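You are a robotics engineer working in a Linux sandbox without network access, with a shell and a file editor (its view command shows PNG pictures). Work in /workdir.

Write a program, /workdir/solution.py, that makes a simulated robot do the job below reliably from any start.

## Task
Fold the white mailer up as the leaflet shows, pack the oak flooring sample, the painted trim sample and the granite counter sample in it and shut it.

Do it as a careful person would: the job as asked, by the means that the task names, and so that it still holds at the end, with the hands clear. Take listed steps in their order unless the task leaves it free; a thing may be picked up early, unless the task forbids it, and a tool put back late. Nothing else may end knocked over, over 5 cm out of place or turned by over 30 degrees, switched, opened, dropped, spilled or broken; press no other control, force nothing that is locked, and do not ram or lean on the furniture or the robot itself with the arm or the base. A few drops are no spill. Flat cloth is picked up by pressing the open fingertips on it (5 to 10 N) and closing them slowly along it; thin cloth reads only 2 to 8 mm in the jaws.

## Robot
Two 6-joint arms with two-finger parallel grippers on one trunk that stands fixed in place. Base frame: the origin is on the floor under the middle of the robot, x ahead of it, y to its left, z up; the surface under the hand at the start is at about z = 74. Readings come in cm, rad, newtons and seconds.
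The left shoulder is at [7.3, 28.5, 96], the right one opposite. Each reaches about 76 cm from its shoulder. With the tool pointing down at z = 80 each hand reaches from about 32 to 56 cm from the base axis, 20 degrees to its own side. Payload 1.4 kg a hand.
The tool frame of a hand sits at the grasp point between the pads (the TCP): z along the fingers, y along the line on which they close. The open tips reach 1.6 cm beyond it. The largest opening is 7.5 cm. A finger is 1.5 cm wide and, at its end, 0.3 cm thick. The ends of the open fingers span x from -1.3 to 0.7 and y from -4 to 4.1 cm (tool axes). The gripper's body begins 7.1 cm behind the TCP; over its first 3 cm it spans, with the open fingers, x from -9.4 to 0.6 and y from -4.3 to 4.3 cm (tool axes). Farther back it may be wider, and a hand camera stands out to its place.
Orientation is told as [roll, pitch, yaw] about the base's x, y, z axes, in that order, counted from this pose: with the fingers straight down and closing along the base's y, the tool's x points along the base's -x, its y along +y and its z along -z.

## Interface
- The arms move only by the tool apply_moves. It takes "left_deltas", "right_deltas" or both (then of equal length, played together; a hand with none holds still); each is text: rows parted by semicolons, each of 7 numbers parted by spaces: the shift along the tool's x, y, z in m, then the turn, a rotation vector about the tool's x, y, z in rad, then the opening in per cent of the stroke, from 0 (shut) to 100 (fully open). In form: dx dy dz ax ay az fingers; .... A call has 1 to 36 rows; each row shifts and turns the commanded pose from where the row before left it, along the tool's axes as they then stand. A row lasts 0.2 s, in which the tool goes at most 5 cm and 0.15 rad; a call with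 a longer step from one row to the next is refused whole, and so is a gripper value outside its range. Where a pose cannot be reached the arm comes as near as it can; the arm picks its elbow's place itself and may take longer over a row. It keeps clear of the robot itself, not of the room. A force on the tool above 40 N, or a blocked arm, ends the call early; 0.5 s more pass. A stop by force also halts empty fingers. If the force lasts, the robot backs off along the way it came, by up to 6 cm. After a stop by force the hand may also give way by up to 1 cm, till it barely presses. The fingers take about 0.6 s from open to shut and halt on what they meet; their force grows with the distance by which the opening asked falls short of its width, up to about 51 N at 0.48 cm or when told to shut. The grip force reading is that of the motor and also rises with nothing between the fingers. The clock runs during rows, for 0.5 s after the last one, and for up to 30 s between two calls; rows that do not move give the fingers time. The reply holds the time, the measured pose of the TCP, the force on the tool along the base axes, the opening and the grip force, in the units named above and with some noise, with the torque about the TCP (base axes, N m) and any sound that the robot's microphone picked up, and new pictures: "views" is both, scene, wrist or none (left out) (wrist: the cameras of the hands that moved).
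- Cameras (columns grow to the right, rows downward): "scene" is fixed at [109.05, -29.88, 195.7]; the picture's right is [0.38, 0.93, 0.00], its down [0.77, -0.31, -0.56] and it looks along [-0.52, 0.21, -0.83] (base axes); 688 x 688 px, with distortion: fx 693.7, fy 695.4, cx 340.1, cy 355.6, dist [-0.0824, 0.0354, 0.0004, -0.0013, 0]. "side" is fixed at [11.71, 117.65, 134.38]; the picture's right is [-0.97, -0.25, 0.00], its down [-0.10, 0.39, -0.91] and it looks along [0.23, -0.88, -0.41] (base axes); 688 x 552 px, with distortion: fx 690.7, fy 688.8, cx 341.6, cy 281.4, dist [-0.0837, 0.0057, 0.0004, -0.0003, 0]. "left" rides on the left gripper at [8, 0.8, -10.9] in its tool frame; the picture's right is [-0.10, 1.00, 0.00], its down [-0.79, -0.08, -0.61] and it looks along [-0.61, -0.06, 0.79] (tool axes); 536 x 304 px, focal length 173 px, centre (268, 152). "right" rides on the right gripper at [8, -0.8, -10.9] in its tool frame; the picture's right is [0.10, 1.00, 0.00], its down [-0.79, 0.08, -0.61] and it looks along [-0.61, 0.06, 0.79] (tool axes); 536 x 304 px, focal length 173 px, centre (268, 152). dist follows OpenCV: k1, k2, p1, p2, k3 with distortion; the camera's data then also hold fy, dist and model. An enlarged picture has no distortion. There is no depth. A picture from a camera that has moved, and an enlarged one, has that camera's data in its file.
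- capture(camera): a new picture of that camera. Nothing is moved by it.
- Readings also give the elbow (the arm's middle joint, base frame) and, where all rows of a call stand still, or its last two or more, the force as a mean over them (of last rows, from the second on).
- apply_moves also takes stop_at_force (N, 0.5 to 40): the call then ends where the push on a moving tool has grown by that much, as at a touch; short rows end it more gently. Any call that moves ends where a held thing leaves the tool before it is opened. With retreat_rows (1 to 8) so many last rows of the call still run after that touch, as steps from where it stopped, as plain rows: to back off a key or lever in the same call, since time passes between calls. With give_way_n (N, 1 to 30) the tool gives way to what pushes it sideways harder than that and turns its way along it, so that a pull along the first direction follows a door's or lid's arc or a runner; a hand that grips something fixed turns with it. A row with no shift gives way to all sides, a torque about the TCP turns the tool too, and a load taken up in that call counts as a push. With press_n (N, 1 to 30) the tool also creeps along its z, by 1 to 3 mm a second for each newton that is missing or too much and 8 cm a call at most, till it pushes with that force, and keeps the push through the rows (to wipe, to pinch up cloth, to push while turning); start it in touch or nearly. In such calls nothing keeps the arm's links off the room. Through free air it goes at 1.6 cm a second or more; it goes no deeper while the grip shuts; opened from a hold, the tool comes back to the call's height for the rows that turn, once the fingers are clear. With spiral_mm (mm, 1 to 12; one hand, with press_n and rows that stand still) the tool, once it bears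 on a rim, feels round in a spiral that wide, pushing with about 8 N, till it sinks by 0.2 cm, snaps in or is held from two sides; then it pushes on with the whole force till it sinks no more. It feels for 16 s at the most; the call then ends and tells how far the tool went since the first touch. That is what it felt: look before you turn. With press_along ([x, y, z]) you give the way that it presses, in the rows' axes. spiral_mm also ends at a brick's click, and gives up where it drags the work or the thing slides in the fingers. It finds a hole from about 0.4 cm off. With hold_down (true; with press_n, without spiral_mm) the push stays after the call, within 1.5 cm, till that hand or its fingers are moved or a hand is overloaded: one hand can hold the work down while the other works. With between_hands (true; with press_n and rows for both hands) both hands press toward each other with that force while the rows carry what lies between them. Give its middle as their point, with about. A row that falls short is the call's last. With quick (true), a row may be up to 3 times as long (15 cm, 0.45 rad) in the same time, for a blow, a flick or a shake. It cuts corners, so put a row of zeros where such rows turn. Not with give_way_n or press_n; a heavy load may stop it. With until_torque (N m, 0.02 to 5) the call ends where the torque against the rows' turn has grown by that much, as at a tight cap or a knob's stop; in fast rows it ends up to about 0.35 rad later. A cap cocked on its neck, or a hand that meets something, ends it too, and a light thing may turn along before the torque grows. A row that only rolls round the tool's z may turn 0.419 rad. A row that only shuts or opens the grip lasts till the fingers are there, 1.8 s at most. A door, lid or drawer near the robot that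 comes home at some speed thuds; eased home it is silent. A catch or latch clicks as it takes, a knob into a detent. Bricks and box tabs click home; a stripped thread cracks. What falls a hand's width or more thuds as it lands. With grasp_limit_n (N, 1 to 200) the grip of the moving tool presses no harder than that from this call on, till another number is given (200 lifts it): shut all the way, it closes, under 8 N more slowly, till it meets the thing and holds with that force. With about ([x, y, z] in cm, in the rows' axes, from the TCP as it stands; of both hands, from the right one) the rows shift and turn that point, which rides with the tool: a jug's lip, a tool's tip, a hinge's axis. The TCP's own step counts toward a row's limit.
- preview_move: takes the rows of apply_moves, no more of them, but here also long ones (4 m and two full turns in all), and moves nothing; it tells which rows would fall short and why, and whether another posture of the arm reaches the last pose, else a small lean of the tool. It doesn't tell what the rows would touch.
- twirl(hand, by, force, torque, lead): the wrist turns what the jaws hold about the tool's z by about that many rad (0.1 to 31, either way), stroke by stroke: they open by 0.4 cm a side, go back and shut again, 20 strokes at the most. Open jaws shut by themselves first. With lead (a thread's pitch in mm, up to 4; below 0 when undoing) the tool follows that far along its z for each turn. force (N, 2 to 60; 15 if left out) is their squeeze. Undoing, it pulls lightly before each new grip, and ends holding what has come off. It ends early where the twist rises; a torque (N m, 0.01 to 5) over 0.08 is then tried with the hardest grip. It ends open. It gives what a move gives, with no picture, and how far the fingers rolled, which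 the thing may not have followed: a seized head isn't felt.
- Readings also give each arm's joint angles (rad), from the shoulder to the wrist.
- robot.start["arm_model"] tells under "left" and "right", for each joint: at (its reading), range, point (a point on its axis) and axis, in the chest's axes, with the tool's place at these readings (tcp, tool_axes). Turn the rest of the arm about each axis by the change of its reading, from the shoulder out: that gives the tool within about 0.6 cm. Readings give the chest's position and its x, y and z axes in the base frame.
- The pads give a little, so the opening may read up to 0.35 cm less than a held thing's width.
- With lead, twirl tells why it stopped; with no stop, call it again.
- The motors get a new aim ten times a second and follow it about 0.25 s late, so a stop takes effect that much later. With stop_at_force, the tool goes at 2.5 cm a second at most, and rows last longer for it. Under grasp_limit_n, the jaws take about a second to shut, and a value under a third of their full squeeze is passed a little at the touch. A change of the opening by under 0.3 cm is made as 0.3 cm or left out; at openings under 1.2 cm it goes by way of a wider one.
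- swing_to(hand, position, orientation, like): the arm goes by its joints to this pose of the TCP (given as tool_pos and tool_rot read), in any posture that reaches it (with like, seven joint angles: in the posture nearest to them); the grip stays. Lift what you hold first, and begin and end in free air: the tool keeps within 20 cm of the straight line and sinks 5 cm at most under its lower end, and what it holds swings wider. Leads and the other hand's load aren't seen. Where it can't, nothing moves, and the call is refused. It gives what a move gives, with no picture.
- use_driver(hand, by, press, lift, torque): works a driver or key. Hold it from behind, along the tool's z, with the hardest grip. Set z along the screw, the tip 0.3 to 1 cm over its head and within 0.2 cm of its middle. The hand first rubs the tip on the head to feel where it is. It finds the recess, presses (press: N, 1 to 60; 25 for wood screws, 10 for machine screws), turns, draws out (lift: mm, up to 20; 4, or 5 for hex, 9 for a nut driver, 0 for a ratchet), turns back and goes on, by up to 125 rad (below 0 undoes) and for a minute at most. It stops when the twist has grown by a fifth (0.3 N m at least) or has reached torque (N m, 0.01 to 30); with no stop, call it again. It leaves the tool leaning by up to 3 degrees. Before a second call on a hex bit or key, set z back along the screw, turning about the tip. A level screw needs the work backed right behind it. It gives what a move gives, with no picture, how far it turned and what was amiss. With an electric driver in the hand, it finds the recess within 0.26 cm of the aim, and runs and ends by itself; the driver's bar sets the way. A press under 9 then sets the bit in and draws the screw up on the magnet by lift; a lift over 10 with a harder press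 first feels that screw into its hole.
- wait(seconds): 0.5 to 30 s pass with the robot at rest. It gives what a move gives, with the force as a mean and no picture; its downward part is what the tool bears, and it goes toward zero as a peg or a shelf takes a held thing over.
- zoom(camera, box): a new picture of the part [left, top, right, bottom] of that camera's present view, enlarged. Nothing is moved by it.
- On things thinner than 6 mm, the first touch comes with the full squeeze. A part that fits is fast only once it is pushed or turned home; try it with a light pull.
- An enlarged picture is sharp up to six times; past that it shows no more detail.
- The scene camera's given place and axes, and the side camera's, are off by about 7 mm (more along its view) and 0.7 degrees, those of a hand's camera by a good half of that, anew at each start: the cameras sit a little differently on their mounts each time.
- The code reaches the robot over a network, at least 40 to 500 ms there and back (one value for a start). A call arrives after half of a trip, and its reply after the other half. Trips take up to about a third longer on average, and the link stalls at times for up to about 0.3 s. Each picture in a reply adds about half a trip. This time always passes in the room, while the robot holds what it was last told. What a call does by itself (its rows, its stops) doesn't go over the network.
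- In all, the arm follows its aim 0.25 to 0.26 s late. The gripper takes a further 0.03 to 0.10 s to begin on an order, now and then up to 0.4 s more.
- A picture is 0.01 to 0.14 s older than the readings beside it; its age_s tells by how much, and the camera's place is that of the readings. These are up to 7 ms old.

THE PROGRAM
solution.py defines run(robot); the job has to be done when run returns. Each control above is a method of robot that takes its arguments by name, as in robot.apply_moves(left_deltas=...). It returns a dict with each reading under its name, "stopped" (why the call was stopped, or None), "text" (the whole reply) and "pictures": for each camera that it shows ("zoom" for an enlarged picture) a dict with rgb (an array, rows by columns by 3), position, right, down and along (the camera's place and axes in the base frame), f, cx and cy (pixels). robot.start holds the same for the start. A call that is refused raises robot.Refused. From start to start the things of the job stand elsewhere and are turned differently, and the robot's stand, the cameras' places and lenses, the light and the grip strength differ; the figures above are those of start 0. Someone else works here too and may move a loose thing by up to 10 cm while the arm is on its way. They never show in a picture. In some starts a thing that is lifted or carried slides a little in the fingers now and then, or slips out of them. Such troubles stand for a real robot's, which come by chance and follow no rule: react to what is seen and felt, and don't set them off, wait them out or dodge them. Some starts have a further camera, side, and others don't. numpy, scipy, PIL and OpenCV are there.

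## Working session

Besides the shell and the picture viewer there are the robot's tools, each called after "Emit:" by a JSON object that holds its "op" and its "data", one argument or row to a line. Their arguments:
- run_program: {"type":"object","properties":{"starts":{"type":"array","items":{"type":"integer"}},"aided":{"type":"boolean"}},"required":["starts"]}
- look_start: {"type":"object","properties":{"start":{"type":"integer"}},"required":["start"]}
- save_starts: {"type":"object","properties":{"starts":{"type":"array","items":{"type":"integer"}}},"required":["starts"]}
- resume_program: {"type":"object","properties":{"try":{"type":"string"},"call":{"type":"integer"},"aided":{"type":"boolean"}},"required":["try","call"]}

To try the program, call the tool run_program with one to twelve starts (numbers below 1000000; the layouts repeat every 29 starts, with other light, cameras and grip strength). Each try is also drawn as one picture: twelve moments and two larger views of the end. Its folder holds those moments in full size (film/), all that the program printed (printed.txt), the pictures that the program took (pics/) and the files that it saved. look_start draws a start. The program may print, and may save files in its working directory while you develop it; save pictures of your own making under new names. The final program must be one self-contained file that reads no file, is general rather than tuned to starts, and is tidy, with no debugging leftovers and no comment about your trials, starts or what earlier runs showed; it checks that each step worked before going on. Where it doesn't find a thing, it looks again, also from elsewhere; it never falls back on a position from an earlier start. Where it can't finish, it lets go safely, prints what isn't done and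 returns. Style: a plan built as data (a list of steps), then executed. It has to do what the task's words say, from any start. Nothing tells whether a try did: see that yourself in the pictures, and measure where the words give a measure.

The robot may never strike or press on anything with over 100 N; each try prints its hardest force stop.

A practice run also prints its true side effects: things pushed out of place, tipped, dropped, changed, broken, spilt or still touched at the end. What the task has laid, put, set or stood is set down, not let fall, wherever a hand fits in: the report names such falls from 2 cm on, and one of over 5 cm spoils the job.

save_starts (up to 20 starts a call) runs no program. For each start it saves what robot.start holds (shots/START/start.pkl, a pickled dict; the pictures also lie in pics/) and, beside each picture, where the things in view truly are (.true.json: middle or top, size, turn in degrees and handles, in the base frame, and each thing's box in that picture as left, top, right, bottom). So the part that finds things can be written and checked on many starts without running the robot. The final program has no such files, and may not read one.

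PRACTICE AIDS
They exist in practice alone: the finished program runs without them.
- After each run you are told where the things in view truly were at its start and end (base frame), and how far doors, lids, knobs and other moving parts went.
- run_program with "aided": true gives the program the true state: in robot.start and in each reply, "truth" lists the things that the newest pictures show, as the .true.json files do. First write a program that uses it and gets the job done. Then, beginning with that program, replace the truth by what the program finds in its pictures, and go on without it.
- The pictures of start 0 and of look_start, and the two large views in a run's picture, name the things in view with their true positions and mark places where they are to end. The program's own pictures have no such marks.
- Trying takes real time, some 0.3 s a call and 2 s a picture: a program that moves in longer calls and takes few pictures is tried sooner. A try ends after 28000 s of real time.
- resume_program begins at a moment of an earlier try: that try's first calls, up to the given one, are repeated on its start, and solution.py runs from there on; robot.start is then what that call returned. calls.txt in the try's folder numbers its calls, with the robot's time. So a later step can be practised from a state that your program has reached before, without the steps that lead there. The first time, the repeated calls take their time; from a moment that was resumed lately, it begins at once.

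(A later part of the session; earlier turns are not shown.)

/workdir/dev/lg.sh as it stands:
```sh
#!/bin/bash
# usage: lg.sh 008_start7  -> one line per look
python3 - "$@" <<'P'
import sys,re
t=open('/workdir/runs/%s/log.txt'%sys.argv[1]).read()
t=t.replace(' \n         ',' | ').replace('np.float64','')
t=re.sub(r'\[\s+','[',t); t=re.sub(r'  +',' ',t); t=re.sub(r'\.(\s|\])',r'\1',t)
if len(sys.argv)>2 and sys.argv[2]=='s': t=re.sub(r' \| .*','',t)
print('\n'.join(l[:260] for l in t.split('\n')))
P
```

Emit:
{"op": "run_program", "data": {
  "starts": [7,4,9,24,25,17],
  "aided": true
}}

```text
start 7: the program ran to its end; ended at 82 s after 51 calls; force stops 0; side effects: sample box is still touched; picture: runs/017_start7/film.png
truly, at the start (base frame, cm): white mailer middle [36.2, -7.3, 74.1], turned -95.0 degrees; oak flooring sample middle [52.5, 18.7, 74.8], turned -169.0 degrees; white mailer inside top [36.6, -7.4, 74.3], turned -95.0 degrees; painted trim sample middle [49.7, -33.7, 74.8], turned -134.0 degrees; granite counter sample middle [33.1, -37.6, 74.8], turned 133.0 degrees; white mailer left front ear middle [28.5, 4.8, 74.1], turned to -0.0 degrees (shut 90.0, open 0.0); white mailer front wall middle [27.3, -6.5, 74.1], turned to 0.0 degrees (shut 90.0, open 0.0); white mailer left outer wall middle [37.4, 5.5, 74.1], turned to -0.0 degrees (shut 90.0, open 0.0); white mailer right inner wall middle [34.3, -27.9, 74.1], turned to 0.0 degrees (shut 90.0, open 0.0); white mailer left wall top middle [37.8, 9.4, 74.1], turned to 0.0 degrees (shut 90.0, open 0.0); white mailer right wall top middle [34.6, -24.0, 74.1], turned to 0.0 degrees (shut 90.0, open 0.0); white mailer right outer wall middle [35.0, -20.2, 74.1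], turned to -0.0 degrees (shut 90.0, open 0.0); white mailer left inner wall middle [38.2, 13.2, 74.1], turned to 0.0 degrees (shut 90.0, open 0.0); white mailer right back ear middle [43.9, -19.5, 74.1], turned to 0.0 degrees (shut 90.0, open 0.0); white mailer right front ear middle [26.4, -17.8, 74.1], turned to -0.0 degrees (shut 90.0, open 0.0); white mailer left back ear middle [46.1, 3.2, 74.1], turned to 0.0 degrees (shut 90.0, open 0.0)
truly, at the end (base frame, cm): white mailer middle [38.2, -4.0, 74.1], turned -101.0 degrees; oak flooring sample middle [52.6, 18.7, 74.8], turned -169.0 degrees; white mailer inside top [38.6, -4.1, 74.3], turned -101.0 degrees; painted trim sample middle [49.7, -33.7, 74.8], turned -134.0 degrees; granite counter sample middle [33.1, -37.6, 74.8], turned 133.0 degrees; white mailer back wall middle [47.0, -5.8, 74.2], turned to 0.0 degrees (shut 90.0, open 0.0); white mailer right back ear middle [44.6, -16.9, 74.2], turned to 0.1 degrees (shut 90.0, open 0.0); white mailer right outer wall middle [35.7, -16.7, 74.2], turned to 0.0 degrees (shut 90.0, open 0.0); white mailer front wall middle [29.4, -2.3, 74.2], turned to 0.0 degrees (shut 90.0, open 0.0); white mailer left front ear middle [31.8, 8.8, 74.2], turned to 0.0 degrees (shut 90.0, open 0.0); white mailer lid middle [55.6, -7.5, 74.2], turned to -0.0 degrees (shut 90.0, open 0.0); white mailer left back ear middle [49.0, 5.4, 74.2], turned to 0.0 degrees (shut 90.0, open 0.0); white mailer left outer wall middle [40.7, 8.6, 74.2], turned to 0.0 degrees (shut 90.0, open 0.0); white mailer right wall top middle [34.9, -20.5, 74.2], turned to 0.2 degrees (shut 90.0, open 0.0); white mailer right front ear middle [27.3, -13.5, 74.2], turned to 0.0 degrees (shut 90.0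, open 0.0); white mailer right lid wing middle [53.5, -18.1, 74.2], turned to 0.0 degrees (shut 90.0, open 0.0)
truly, parts that move: white mailer left front ear turns from 90 (shut) to 0 (open) degrees: -0 at the start, -0 to -0 on the way, 0 at the end; white mailer front wall turns from 90 (shut) to 0 (open) degrees: 0 at the start, 0 to 7.3 on the way, 0 at the end; white mailer left outer wall turns from 90 (shut) to 0 (open) degrees: -0 at the start, -0 to -0 on the way, 0 at the end; white mailer right inner wall turns from 90 (shut) to 0 (open) degrees: 0 at the start, 0 to 0 on the way, 0 at the end; white mailer left wall top turns from 90 (shut) to 0 (open) degrees: 0 at the start, 0 to 0.1 on the way, 0.1 at the end; white mailer right wall top turns from 90 (shut) to 0 (open) degrees: 0 at the start, 0 to 0.2 on the way, 0.2 at the end; white mailer right outer wall turns from 90 (shut) to 0 (open) degrees: -0 at the start, -0 to -0 on the way, 0 at the end; white mailer left inner wall turns from 90 (shut) to 0 (open) degrees: 0 at the start, 0 to 0 on the way, 0 at the end

start 4: the program ran to its end; ended at 88 s after 57 calls; force stops 0; side effects: sample box is still touched; picture: runs/017_start4/film.png
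truly, at the start (base frame, cm): white mailer middle [31.4, -7.4, 74.1], turned -97.0 degrees; oak flooring sample middle [32.7, 26.5, 74.8], turned -154.0 degrees; white mailer inside top [31.8, -7.4, 74.3], turned -97.0 degrees; painted trim sample middle [50.1, -46.2, 74.8], turned -136.0 degrees; granite counter sample middle [27.5, -42.5, 74.8], turned 122.0 degrees; white mailer left front ear middle [24.0, 5.0, 74.1], turned to -0.0 degrees (shut 90.0, open 0.0); white mailer front wall middle [22.5, -6.3, 74.1], turned to 0.0 degrees (shut 90.0, open 0.0); white mailer left outer wall middle [32.9, 5.4, 74.1], turned to -0.0 degrees (shut 90.0, open 0.0); white mailer left wall top middle [33.4, 9.3, 74.1], turned to 0.0 degrees (shut 90.0, open 0.0); white mailer left back ear middle [41.5, 2.9, 74.1], turned to 0.0 degrees (shut 90.0, open 0.0); white mailer back wall middle [40.3, -8.5, 74.1], turned to -0.0 degrees (shut 90.0, open 0.0); white mailer left inner wall middle [33.9, 13.1, 74.1], turned to 0.0 degrees (shut 90.0, open 0.0); white mailer right front ear middle [21.3, -17.7, 74.1], turned to -0.0 degrees (shut 90.0, open 0.0); white mailer right outer wall middle [29.9, -20.2, 74.1], turned to -0.0 degrees (shut 90.0, open 0.0); white mailer right inner wall middle [28.9, -27.9, 74.1], turned to 0.0 degrees (shut 90.0, open 0.0); white mailer right wall top middle [29.4, -24.1, 74.1], turned to 0.0 degrees (shut 90.0, open 0.0)
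truly, at the end (base frame, cm): white mailer middle [37.2, -6.0, 74.1], turned -104.0 degrees; oak flooring sample middle [32.7, 26.5, 74.8], turned -154.0 degrees; white mailer inside top [37.6, -6.1, 74.3], turned -104.0 degrees; painted trim sample middle [50.1, -46.2, 74.8], turned -136.0 degrees; granite counter sample middle [27.5, -42.5, 74.8], turned 122.0 degrees; white mailer back wall middle [45.9, -8.2, 74.1], turned to 0.0 degrees (shut 90.0, open 0.0); white mailer right back ear middle [42.9, -19.2, 74.2], turned to 0.0 degrees (shut 90.0, open 0.0); white mailer front wall middle [28.6, -3.8, 74.2], turned to -0.0 degrees (shut 90.0, open 0.0); white mailer right outer wall middle [34.0, -18.5, 74.2], turned to 0.0 degrees (shut 90.0, open 0.0); white mailer left front ear middle [31.5, 7.3, 74.2], turned to 0.5 degrees (shut 90.0, open 0.0); white mailer lid middle [54.4, -10.3, 74.2], turned to 0.0 degrees (shut 90.0, open 0.0); white mailer left back ear middle [48.6, 2.9, 74.2], turned to 0.0 degrees (shut 90.0, open 0.0); white mailer right wall top middle [33.1, -22.2, 74.2], turned to 0.3 degrees (shut 90.0, open 0.0); white mailer left outer wall middle [40.4, 6.5, 74.2], turned to 0.1 degrees (shut 90.0, open 0.0); white mailer right lid wing middle [51.7, -20.8, 74.2], turned to 0.0 degrees (shut 90.0, open 0.0); white mailer right front ear middle [25.9, -14.8, 74.2], turned to 0.8 degrees (shut 90.0, open 0.0)
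truly, parts that move: white mailer left front ear turns from 90 (shut) to 0 (open) degrees: -0 at the start, -0 to 0.5 on the way, 0.5 at the end; white mailer front wall turns from 90 (shut) to 0 (open) degrees: 0 at the start, 0 to 0.2 on the way, -0 at the end; white mailer left outer wall turns from 90 (shut) to 0 (open) degrees: -0 at the start, -0 to 0.1 on the way, 0.1 at the end; white mailer left wall top turns from 90 (shut) to 0 (open) degrees: 0 at the start, 0 to 0.3 on the way, 0.3 at the end; white mailer left back ear turns from 90 (shut) to 0 (open) degrees: 0 at the start, 0 to 0 on the way, 0 at the end; white mailer back wall turns from 90 (shut) to 0 (open) degrees: -0 at the start, -0 to -0 on the way, 0 at the end; white mailer left inner wall turns from 90 (shut) to 0 (open) degrees: 0 at the start, 0 to 0.1 on the way, 0.1 at the end; white mailer right front ear turns from 90 (shut) to 0 (open) degrees: -0 at the start, -0 to 0.8 on the way, 0.8 at the end

start 9: the program ran to its end; ended at 172 s after 96 calls; force stops 0; side effects: sample box is still touched; picture: runs/017_start9/film.png
truly, at the start (base frame, cm): white mailer middle [42.3, -3.1, 74.1], turned -82.0 degrees; oak flooring sample middle [51.6, 42.6, 74.8], turned 155.0 degrees; white mailer inside top [42.7, -3.1, 74.3], turned -82.0 degrees; painted trim sample middle [63.4, -22.9, 74.8], turned -78.0 degrees; granite counter sample middle [66.3, -35.2, 74.8], turned -69.0 degrees; white mailer right front ear middle [35.1, -15.6, 74.1], turned to -0.0 degrees (shut 90.0, open 0.0); white mailer right wall top middle [44.5, -19.7, 74.1], turned to 0.0 degrees (shut 90.0, open 0.0); white mailer left front ear middle [32.0, 7.0, 74.1], turned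 to -0.0 degrees (shut 90.0, open 0.0); white mailer right inner wall middle [45.0, -23.5, 74.1], turned to 0.0 degrees (shut 90.0, open 0.0); white mailer right outer wall middle [44.0, -15.9, 74.1], turned to -0.0 degrees (shut 90.0, open 0.0); white mailer left wall top middle [40.0, 13.5, 74.1], turned to 0.0 degrees (shut 90.0, open 0.0); white mailer left inner wall middle [39.5, 17.3, 74.1], turned to 0.0 degrees (shut 90.0, open 0.0); white mailer left outer wall middle [40.6, 9.7, 74.1], turned to -0.0 degrees (shut 90.0, open 0.0); white mailer front wall middle [33.4, -4.3, 74.1], turned to -0.0 degrees (shut 90.0, open 0.0); white mailer right back ear middle [52.5, -13.2, 74.1], turned to 0.0 degrees (shut 90.0, open 0.0); white mailer left back ear middle [49.5, 9.4, 74.1], turned to 0.0 degrees (shut 90.0, open 0.0)
truly, at the end (base frame, cm): white mailer middle [46.0, -13.7, 74.1], turned -65.0 degrees; oak flooring sample middle [51.6, 42.6, 74.8], turned 155.0 degrees; white mailer inside top [46.3, -13.6, 74.3], turned -65.0 degrees; painted trim sample middle [65.5, -27.8, 74.8], turned -81.0 degrees; granite counter sample middle [66.5, -36.1, 74.8], turned -80.0 degrees; white mailer left back ear middle [49.9, -1.4, 76.5], turned to 76.7 degrees (shut 90.0, open 0.0); white mailer left outer wall middle [40.5, -2.1, 74.8], turned to 11.1 degrees (shut 90.0, open 0.0); white mailer left front ear middle [38.7, -7.0, 78.0], turned to 85.9 degrees (shut 90.0, open 0.0); white mailer back wall middle [54.1, -9.9, 74.2], turned to 0.0 degrees (shut 90.0, open 0.0); white mailer right front ear middle [46.5, -23.7, 78.0], turned to 82.6 degrees (shut 90.0, open 0.0); white mailer right back ear middle [58.8, -20.3, 74.2], turned to 1.2 degrees (shut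 90.0, open 0.0); white mailer right outer wall middle [51.4, -25.4, 74.2], turned to 0.0 degrees (shut 90.0, open 0.0); white mailer left wall top middle [38.9, 1.3, 75.6], turned to 6.7 degrees (shut 90.0, open 0.0); white mailer front wall middle [40.5, -16.3, 77.6], turned to 78.9 degrees (shut 90.0, open 0.0); white mailer right wall top middle [53.1, -28.9, 74.2], turned to 0.6 degrees (shut 90.0, open 0.0); white mailer left inner wall middle [37.5, 4.4, 77.5], turned to 12.2 degrees (shut 90.0, open 0.0)
truly, parts that move: white mailer right front ear turns from 90 (shut) to 0 (open) degrees: -0 at the start, -11 to 83 on the way, 82.6 at the end; white mailer right wall top turns from 90 (shut) to 0 (open) degrees: 0 at the start, 0 to 0.6 on the way, 0.6 at the end; white mailer left front ear turns from 90 (shut) to 0 (open) degrees: -0 at the start, -11 to 91.5 on the way, 85.9 at the end; white mailer right inner wall turns from 90 (shut) to 0 (open) degrees: 0 at the start, 0 to 0.5 on the way, 0.5 at the end; white mailer right outer wall turns from 90 (shut) to 0 (open) degrees: -0 at the start, -0 to 0.6 on the way, 0 at the end; white mailer left wall top turns from 90 (shut) to 0 (open) degrees: 0 at the start, 0 to 15.6 on the way, 6.7 at the end; white mailer left inner wall turns from 90 (shut) to 0 (open) degrees: 0 at the start, 0 to 23.3 on the way, 12.2 at the end; white mailer left outer wall turns from 90 (shut) to 0 (open) degrees: -0 at the start, -0 to 33.5 on the way, 11.1 at the end

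start 24: the program ran to its end; ended at 238 s after 119 calls; force stops 0; side effects: sample counter on the floor; sample box left inner is still touched; picture: runs/017_start24/film.png
truly, at the start (base frame, cm): white mailer middle [41.0, 3.7, 74.1], turned -91.0 degrees; oak flooring sample middle [59.3, 35.6, 74.8], turned -178.0 degrees; white mailer inside top [41.4, 3.7, 74.3], turned -91.0 degrees; painted trim sample middle [62.5, -27.6, 74.8], turned 48.0 degrees; granite counter sample middle [37.4, -31.6, 74.8], turned -91.0 degrees; white mailer right front ear middle [32.0, -7.5, 74.1], turned to -0.0 degrees (shut 90.0, open 0.0); white mailer right wall top middle [40.7, -13.0, 74.1], turned to 0.0 degrees (shut 90.0, open 0.0); white mailer right inner wall middle [40.7, -16.9, 74.1], turned to 0.0 degrees (shut 90.0, open 0.0); white mailer right outer wall middle [40.8, -9.2, 74.1], turned to -0.0 degrees (shut 90.0, open 0.0); white mailer front wall middle [32.0, 3.9, 74.1], turned to 0.0 degrees (shut 90.0, open 0.0); white mailer left front ear middle [32.3, 15.3, 74.1], turned to -0.0 degrees (shut 90.0, open 0.0); white mailer right back ear middle [49.6, -7.8, 74.1], turned to 0.0 degrees (shut 90.0, open 0.0); white mailer left outer wall middle [41.1, 16.6, 74.1], turned to -0.0 degrees (shut 90.0, open 0.0); white mailer left wall top middle [41.2, 20.5, 74.1], turned to 0.0 degrees (shut 90.0, open 0.0); white mailer left inner wall middle [41.2, 24.3, 74.1], turned to 0.0 degrees (shut 90.0, open 0.0); white mailer back wall middle [49.9, 3.6, 74.1], turned to -0.0 degrees (shut 90.0, open 0.0)
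truly, at the end (base frame, cm): white mailer middle [22.4, -18.9, 72.5], turned -151.0 degrees; oak flooring sample middle [59.3, 35.6, 74.8], turned -178.0 degrees; white mailer inside top [22.5, -19.3, 72.7], turned -151.0 degrees; painted trim sample middle [62.5, -28.2, 74.8], turned 47.0 degrees; granite counter sample middle [25.8, -45.2, 0.8], turned 37.0 degrees; white mailer left inner wall middle [36.5, -10.4, 83.3], turned to 6.6 degrees (shut 90.0, open 0.0); white mailer left wall top middle [35.5, -11.6, 79.7], turned to 35.1 degrees (shut 90.0, open 0.0); white mailer left outer wall middle [32.7, -13.2, 77.8], turned to 5.7 degrees (shut 90.0, open 0.0); white mailer left front ear middle [27.8, -6.1, 76.1], turned to 0.0 degrees (shut 90.0, open 0.0); white mailer left back ear middle [33.0, -22.5, 80.0], turned to 68.9 degrees (shut 90.0, open 0.0); white mailer lid middle [29.6, -34.8, 75.9], turned to -0.0 degrees (shut 90.0, open 0.0); white mailer tuck flap middle [32.9, -42.4, 77.5], turned to 1.2 degrees (shut 90.0, open 0.0); white mailer left lid wing middle [38.3, -30.0, 80.0], turned to 0.0 degrees (shut 90.0, open 0.0); white mailer front wall middle [18.5, -11.1, 71.7], turned to 17.0 degrees (shut 90.0, open 0.0); white mailer right lid wing middle [20.7, -39.6, 71.7], turned to 1.3 degrees (shut 90.0, open 0.0); white mailer back wall middle [26.0, -27.0, 74.2], turned to -0.0 degrees (shut 90.0, open 0.0)
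truly, parts that move: white mailer right front ear turns from 90 (shut) to 0 (open) degrees: -0 at the start, -0 to -0 on the way, 0 at the end; white mailer right wall top turns from 90 (shut) to 0 (open) degrees: 0 at the start, 0 to 0.2 on the way, 0.2 at the end; white mailer right inner wall turns from 90 (shut) to 0 (open) degrees: 0 at the start, 0 to 0 on the way, 0 at the end; white mailer right outer wall turns from 90 (shut) to 0 (open) degrees: -0 at the start, -0 to 0.5 on the way, 0.1 at the end; white mailer front wall turns from 90 (shut) to 0 (open) degrees: 0 at the start, 0 to 17.4 on the way, 17 at the end; white mailer left front ear turns from 90 (shut) to 0 (open) degrees: -0 at the start, -0 to -0 on the way, 0 at the end; white mailer right back ear turns from 90 (shut) to 0 (open) degrees: 0 at the start, 0 to 1.3 on the way, 1.3 at the end; white mailer left outer wall turns from 90 (shut) to 0 (open) degrees: -0 at the start, -0.1 to 34.9 on the way, 5.7 at the end

start 25: the program ran to its end; ended at 140 s after 82 calls; force stops 0; side effects: sample box is still touched; sample box left inner is still touched; picture: runs/017_start25/film.png
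truly, at the start (base frame, cm): white mailer middle [39.4, 3.9, 74.1], turned -99.0 degrees; oak flooring sample middle [41.2, 39.4, 74.8], turned 143.0 degrees; white mailer inside top [39.8, 3.9, 74.3], turned -99.0 degrees; painted trim sample middle [52.7, -32.2, 74.8], turned 8.0 degrees; granite counter sample middle [55.7, -18.2, 74.8], turned 105.0 degrees; white mailer left front ear middle [32.4, 16.5, 74.1], turned to -0.0 degrees (shut 90.0, open 0.0); white mailer front wall middle [30.6, 5.2, 74.1], turned to 0.0 degrees (shut 90.0, open 0.0); white mailer left outer wall middle [41.3, 16.7, 74.1], turned to -0.0 degrees (shut 90.0, open 0.0); white mailer left wall top middle [41.9, 20.5, 74.1], turned to 0.0 degrees (shut 90.0, open 0.0); white mailer left inner wall middle [42.5, 24.3, 74.1], turned to 0.0 degrees (shut 90.0, open 0.0); white mailer right front ear middle [29.0, -6.0, 74.1], turned to -0.0 degrees (shut 90.0, open 0.0); white mailer left back ear middle [49.8, 13.9, 74.1], turned to 0.0 degrees (shut 90.0, open 0.0); white mailer back wall middle [48.3, 2.6, 74.1], turned to -0.0 degrees (shut 90.0, open 0.0); white mailer right outer wall middle [37.5, -8.8, 74.1], turned to -0.0 degrees (shut 90.0, open 0.0); white mailer right wall top middle [36.9, -12.7, 74.1], turned to 0.0 degrees (shut 90.0, open 0.0); white mailer right back ear middle [46.4, -8.7, 74.1], turned to 0.0 degrees (shut 90.0, open 0.0)
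truly, at the end (base frame, cm): white mailer middle [36.9, 0.9, 74.1], turned -99.0 degrees; oak flooring sample middle [41.2, 39.4, 74.8], turned 143.0 degrees; white mailer inside top [37.3, 0.8, 74.3], turned -99.0 degrees; painted trim sample middle [52.7, -32.2, 74.8], turned 8.0 degrees; granite counter sample middle [55.9, -21.1, 74.8], turned 109.0 degrees; white mailer left inner wall middle [39.3, 16.9, 82.7], turned to 8.7 degrees (shut 90.0, open 0.0); white mailer left wall top middle [39.1, 15.6, 79.1], turned to 22.1 degrees (shut 90.0, open 0.0); white mailer right back ear middle [43.9, -11.7, 74.2], turned to 0.0 degrees (shut 90.0, open 0.0); white mailer right outer wall middle [34.9, -11.8, 74.1], turned to 0.0 degrees (shut 90.0, open 0.0); white mailer back wall middle [45.7, -0.5, 74.2], turned to 0.0 degrees (shut 90.0, open 0.0); white mailer left outer wall middle [38.7, 12.8, 76.5], turned to 40.6 degrees (shut 90.0, open 0.0); white mailer right wall top middle [34.3, -15.7, 74.2], turned to 0.1 degrees (shut 90.0, open 0.0); white mailer right front ear middle [26.7, -9.1, 75.4], turned to 0.0 degrees (shut 90.0, open 0.0); white mailer left front ear middle [30.1, 13.5, 75.4], turned to 0.0 degrees (shut 90.0, open 0.0); white mailer front wall middle [28.3, 2.2, 75.4], turned to 21.4 degrees (shut 90.0, open 0.0); white mailer left back ear middle [46.9, 8.5, 76.6], turned to 90.1 degrees (shut 90.0, open 0.0)
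truly, parts that move: white mailer left front ear turns from 90 (shut) to 0 (open) degrees: -0 at the start, -0 to -0 on the way, 0 at the end; white mailer front wall turns from 90 (shut) to 0 (open) degrees: 0 at the start, 0 to 21.4 on the way, 21.4 at the end; white mailer left outer wall turns from 90 (shut) to 0 (open) degrees: -0 at the start, -0.1 to 40.6 on the way, 40.6 at the end; white mailer left wall top turns from 90 (shut) to 0 (open) degrees: 0 at the start, 0 to 27.1 on the way, 22.1 at the end; white mailer left inner wall turns from 90 (shut) to 0 (open) degrees: 0 at the start, 0 to 11.1 on the way, 8.7 at the end; white mailer right front ear turns from 90 (shut) to 0 (open) degrees: -0 at the start, -0 to -0 on the way, 0 at the end; white mailer left back ear turns from 90 (shut) to 0 (open) degrees: 0 at the start, 0 to 90.5 on the way, 90.1 at the end; white mailer back wall turns from 90 (shut) to 0 (open) degrees: -0 at the start, -0 to -0 on the way, 0 at the end

start 17: the program ran to its end; ended at 31 s after 13 calls; force stops 1, the hardest at 40 N; side effects: sample box is still touched; picture: runs/017_start17/film.png
truly, at the start (base frame, cm): white mailer middle [42.9, -3.2, 74.1], turned -88.0 degrees; oak flooring sample middle [37.0, 31.7, 74.8], turned -17.0 degrees; white mailer inside top [43.3, -3.2, 74.3], turned -88.0 degrees; painted trim sample middle [42.6, -41.2, 74.8], turned -92.0 degrees; granite counter sample middle [56.5, -27.8, 74.8], turned -4.0 degrees; white mailer left front ear middle [33.6, 7.8, 74.1], turned to -0.0 degrees (shut 90.0, open 0.0); white mailer front wall middle [34.0, -3.6, 74.1], turned to 0.0 degrees (shut 90.0, open 0.0); white mailer left outer wall middle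 [42.3, 9.7, 74.1], turned to -0.0 degrees (shut 90.0, open 0.0); white mailer left wall top middle [42.1, 13.6, 74.1], turned to 0.0 degrees (shut 90.0, open 0.0); white mailer left inner wall middle [42.0, 17.4, 74.1], turned to 0.0 degrees (shut 90.0, open 0.0); white mailer right front ear middle [34.6, -15.0, 74.1], turned to -0.0 degrees (shut 90.0, open 0.0); white mailer left back ear middle [51.2, 8.6, 74.1], turned to 0.0 degrees (shut 90.0, open 0.0); white mailer back wall middle [51.8, -2.8, 74.1], turned to -0.0 degrees (shut 90.0, open 0.0); white mailer right outer wall middle [43.4, -16.1, 74.1], turned to -0.0 degrees (shut 90.0, open 0.0); white mailer right wall top middle [43.6, -20.0, 74.1], turned to 0.0 degrees (shut 90.0, open 0.0); white mailer right back ear middle [52.2, -14.2, 74.1], turned to 0.0 degrees (shut 90.0, open 0.0)
truly, at the end (base frame, cm): white mailer middle [43.6, -3.1, 74.1], turned -92.0 degrees; oak flooring sample middle [37.0, 31.7, 74.8], turned -17.0 degrees; white mailer inside top [44.0, -3.1, 74.3], turned -92.0 degrees; painted trim sample middle [42.6, -41.2, 74.8], turned -92.0 degrees; granite counter sample middle [56.5, -27.8, 74.8], turned -4.0 degrees; white mailer back wall middle [52.6, -3.3, 74.1], turned to -0.0 degrees (shut 90.0, open 0.0); white mailer front wall middle [34.7, -2.8, 74.2], turned to 0.1 degrees (shut 90.0, open 0.0); white mailer right back ear middle [52.1, -14.7, 74.2], turned to 0.1 degrees (shut 90.0, open 0.0); white mailer left front ear middle [35.2, 8.6, 74.2], turned to 0.1 degrees (shut 90.0, open 0.0); white mailer right outer wall middle [43.2, -16.0, 74.2], turned to 0.1 degrees (shut 90.0, open 0.0); white mailer lid middle [61.4, -3.6, 74.2], turned to 0.1 degrees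 (shut 90.0, open 0.0); white mailer left back ear middle [52.8, 8.1, 74.2], turned to 0.0 degrees (shut 90.0, open 0.0); white mailer left outer wall middle [44.0, 9.8, 74.2], turned to 0.0 degrees (shut 90.0, open 0.0); white mailer right wall top middle [43.1, -19.8, 74.2], turned to -0.0 degrees (shut 90.0, open 0.0); white mailer right lid wing middle [61.0, -14.4, 74.2], turned to 0.0 degrees (shut 90.0, open 0.0); white mailer right front ear middle [34.5, -14.2, 74.2], turned to 1.0 degrees (shut 90.0, open 0.0)
truly, parts that move: white mailer left front ear turns from 90 (shut) to 0 (open) degrees: -0 at the start, -0 to 0.1 on the way, 0.1 at the end; white mailer front wall turns from 90 (shut) to 0 (open) degrees: 0 at the start, 0 to 0.2 on the way, 0.1 at the end; white mailer left outer wall turns from 90 (shut) to 0 (open) degrees: -0 at the start, -0 to 0.1 on the way, 0 at the end; white mailer left wall top turns from 90 (shut) to 0 (open) degrees: 0 at the start, 0 to 0 on the way, -0 at the end; white mailer left inner wall turns from 90 (shut) to 0 (open) degrees: 0 at the start, 0 to 0 on the way, -0 at the end; white mailer right front ear turns from 90 (shut) to 0 (open) degrees: -0 at the start, -0 to 1.1 on the way, 1 at the end; white mailer left back ear turns from 90 (shut) to 0 (open) degrees: 0 at the start, 0 to 0 on the way, 0 at the end; white mailer back wall turns from 90 (shut) to 0 (open) degrees: -0 at the start, -0 to -0 on the way, -0 at the end
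```

```bash
cd /workdir/dev; for s in 7 4 17; do ./lg.sh 017_start$s | grep -v "^== trial" | cut -c1-210; done
```

```text
start 7 [36.2 -7.3 -5 ]
== slide_to [array([37.5, -4 , -5 ])] call 0
0 slid t6 [37.2 -4 -6 ] tilt 0 | l tip [-1.3 12.8 4.7] gap 0.00 F [-0 1 -1] r tip [-1.1 -12.5 4.5] gap 0.00 F [3 -0 -2]
 TRIAL 8 8 11 12 a 0.0 tip [-0.8 0.34 0.3 ] | a -0.0 tip [4.18 -0.69 2.96] [37.2 -4 -6 ]
 TRIAL 6 8 11 12 a -0.0 tip [-1 0.05 0.3 ] | a 0.0 tip [3.36 -1.34 2.7 ] [37.2 -4 -6 ]
 TRIAL 8 8 7 12 a 0.0 tip [-1.02 0.38 0.22] | a -0.0 tip [3.9 -0.48 2.49] [37.3 -4 -6 ]
 TRIAL 8 8 11 24 a -0.0 tip [-1.37 0.52 0.41] | a -0.0 tip [3.96 -0.62 3.15] [37.3 -4 -7 ]
 TRIAL 8 8 11 0 a -0.0 tip [-0.8 0.45 0.11] | a 7.3 tip [0.16 0.61 1.2 ] [37.3 -4 -7 ]
== lift_front_wall [False] call 27
 pre [-1.22 0.24 0.28] [1 4 0] F [-6 -1 9]
1 front lifted t54 [37.4 -4 -7 ] tilt 0 | l tip [-6.2 4.1 9.3] gap 7.50 F [-1 1 -2] r tip [3.9 -1.5 0 ] gap 0.00 F [-0 -1 24]
== lift_front_wall [False] call 33
 pre [0.03 0.4 0.14] [0 2 0] F [-7 -1 8]
2 front lifted t63 [37.9 -4 -10 ] tilt 0 | l tip [-6.2 4 9.3] gap 7.50 F [0 -0 -2] r tip [3.9 -1.5 0 ] gap 0.00 F [1 -2 24]
== lift_front_wall [False] call 39
 pre [-1.12 0.3 0.44] [1 4 0] F [-8 -1 11]
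3 front lifted t72 [38 -4 -10] tilt 0 | l tip [-6.1 4.6 9.7] gap 7.50 F [-0 0 -2] r tip [3.9 -1.5 0 ] gap 0.00 F [1 -2 23]
== lift_front_wall [False] call 45
 pre [-0.98 0.48 0.27] [0 4 0] F [-9 -1 12]
4 front lifted t82 [38.2 -4 -11 ] tilt 0 | l tip [-6.3 4.4 9.5] gap 7.50 F [0 -0 -1] r tip [3.9 -1.6 0 ] gap 0.00 F [1 -2 23]
GAVE UP

start 4 [31.4 -7.4 -7 ]
== slide_to [array([37.5, -6 , -12 ])] call 0
0 slid t7 [35.5 -6.2 -14 ] tilt 0 | l tip [0.1 13.5 4.8] gap 0.00 F [6 -4 -1] r tip [0.7 -12 4.4] gap 0.00 F [0 -0 -1]
== slide_to [array([37.5, -6 , -12 ])] call 6
1 slid t13 [37.1 -5.9 -14 ] tilt 0 | l tip [-1.5 12.6 4.7] gap 0.00 F [0 0 -1] r tip [-0.3 -13 4.4] gap 0.00 F [1 0 -2]
 TRIAL 8 8 11 12 a -0.0 tip [1.02 0.18 0.41] | a -0.0 tip [6.73 -1.32 4 ] [37.1 -5.9 -14 ]
 TRIAL 6 8 11 12 a -0.0 tip [-1.44 0.06 0.15] | a -0.0 tip [3.9 -1.2 2.93] [37.1 -5.9 -14 ]
 TRIAL 8 8 7 12 a -0.0 tip [-1.45 0.12 0.19] | a -0.0 tip [4.86 -1.03 2.96] [37.1 -5.9 -14 ]
 TRIAL 8 8 11 24 a 0.1 tip [0.75 0.99 -0.01] | a -0.0 tip [6.19 -0.21 3.48] [37.2 -5.9 -14 ]
 TRIAL 8 8 11 0 a -0.0 tip [-1.19 0.03 0.36] | a 0.2 tip [4.07 -1.16 3.09] [37.2 -5.9 -14 ]
== lift_front_wall [False] call 33
 pre [-1.28 0.12 0.16] [0 4 -0] F [-7 0 7]
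2 front lifted t61 [37.2 -5.9 -14 ] tilt 0 | l tip [-6 4.2 9.4] gap 7.50 F [-1 1 -3] r tip [4 -1.8 -0.1] gap 0.00 F [2 -2 23]
== lift_front_wall [False] call 39
 pre [-1.26 -0.13 0.35] [-0 4 0] F [-11 -0 11]
3 front lifted t70 [37.2 -5.9 -14 ] tilt 0 | l tip [-5.6 3.8 9.3] gap 7.50 F [0 -0 -1] r tip [4 -1.8 -0.1] gap 0.00 F [2 -1 23]
== lift_front_wall [False] call 45
 pre [0.95 0.15 0.23] [-1 0 1] F [-5 1 6]
4 front lifted t79 [37.2 -5.9 -14 ] tilt 0 | l tip [-4.3 4.4 9.5] gap 7.50 F [1 -1 -2] r tip [4 -1.8 -0.1] gap 0.00 F [2 -3 22]
== lift_front_wall [False] call 51
 pre [-1.19 0.05 0.14] [-0 5 0] F [-12 -0 13]
5 front lifted t88 [37.2 -6 -14 ] tilt 0 | l tip [-5.6 4 8.9] gap 7.50 F [-0 1 -3] r tip [4 -1.7 -0.1] gap 0.00 F [2 -2 22]
GAVE UP

start 17 [42.9 -3.2 2 ]
== lift_front_wall [False] call 0
 pre [-1.22 0.08 0.17] [-0 4 0] F [-8 -1 8]
 call 4 stops so far: 1, the hardest at 40 N|stopped in row 12 (right hand): the force on the tool passed its limit at 40 N (the readings are from after the stop); the commanded pose is now the measured one
TROUBLE stopped in row 12 (right hand): the force on the tool passed its limit at 40 N (the readings are from after the stop); the commanded pose is now the measured one
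 left [-8.24 4.4 3.39] [0.6 -0.1 1 ] [-0.87 0.59 1.86 0.42 -0.01 0.63]
 right [3.79 0.96 1.01] [-2.6 -0.6 1.2] [0.37 1.16 0.98 0.92 -0.55 0.01]
0 TROUBLE t13 [43 -3.1 2 ] tilt 0 | l tip [-8.3 4.3 3.4] gap 7.51 F [1 -0 1] r tip [3.7 -1.1 1 ] gap 0.00 F [-3 -1 1]
 call 6 stops so far: 1, the hardest at 40 N
 call 7 stops so far: 1, the hardest at 40 N
== lift_front_wall [False] call 7
 call 8 stops so far: 1, the hardest at 40 N
 call 9 stops so far: 1, the hardest at 40 N
 call 10 stops so far: 1, the hardest at 40 N
 pre [-0.9 0.23 0.07] [1 3 -0] F [-10 0 9]
 call 11 left hand out of reach, approached as far as the arm can: row 18 (row 18: the arm would meet the other arm; short by 0.8 cm and 0.017 rad)|stops so far: 1, the hardest at 40 N
TROUBLE the left hand fell short
 left [-5.42 4.37 6.7 ] [1.1 -1 0.1] [-0.88 0.71 1.52 0.77 -0.17 0.67]
 right [4.42 0.1 0.28] [5.9 -0.1 12.9] [0.4 1.18 0.96 0.88 -0.5 -0.01]
1 TROUBLE t29 [43.6 -3.1 -2 ] tilt 0 | l tip [-6.3 4 6.7] gap 7.51 F [1 -1 0] r tip [3.8 0.2 0.3] gap 0.00 F [6 -0 13]
 call 13 left hand out of reach, approached as far as the arm can: row 1 (row 1: the arm would meet the other arm; short by 1.0 cm and 0.035 rad)|stops so far: 1, the hardest at 40 N
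TROUBLE again the left hand fell short
```

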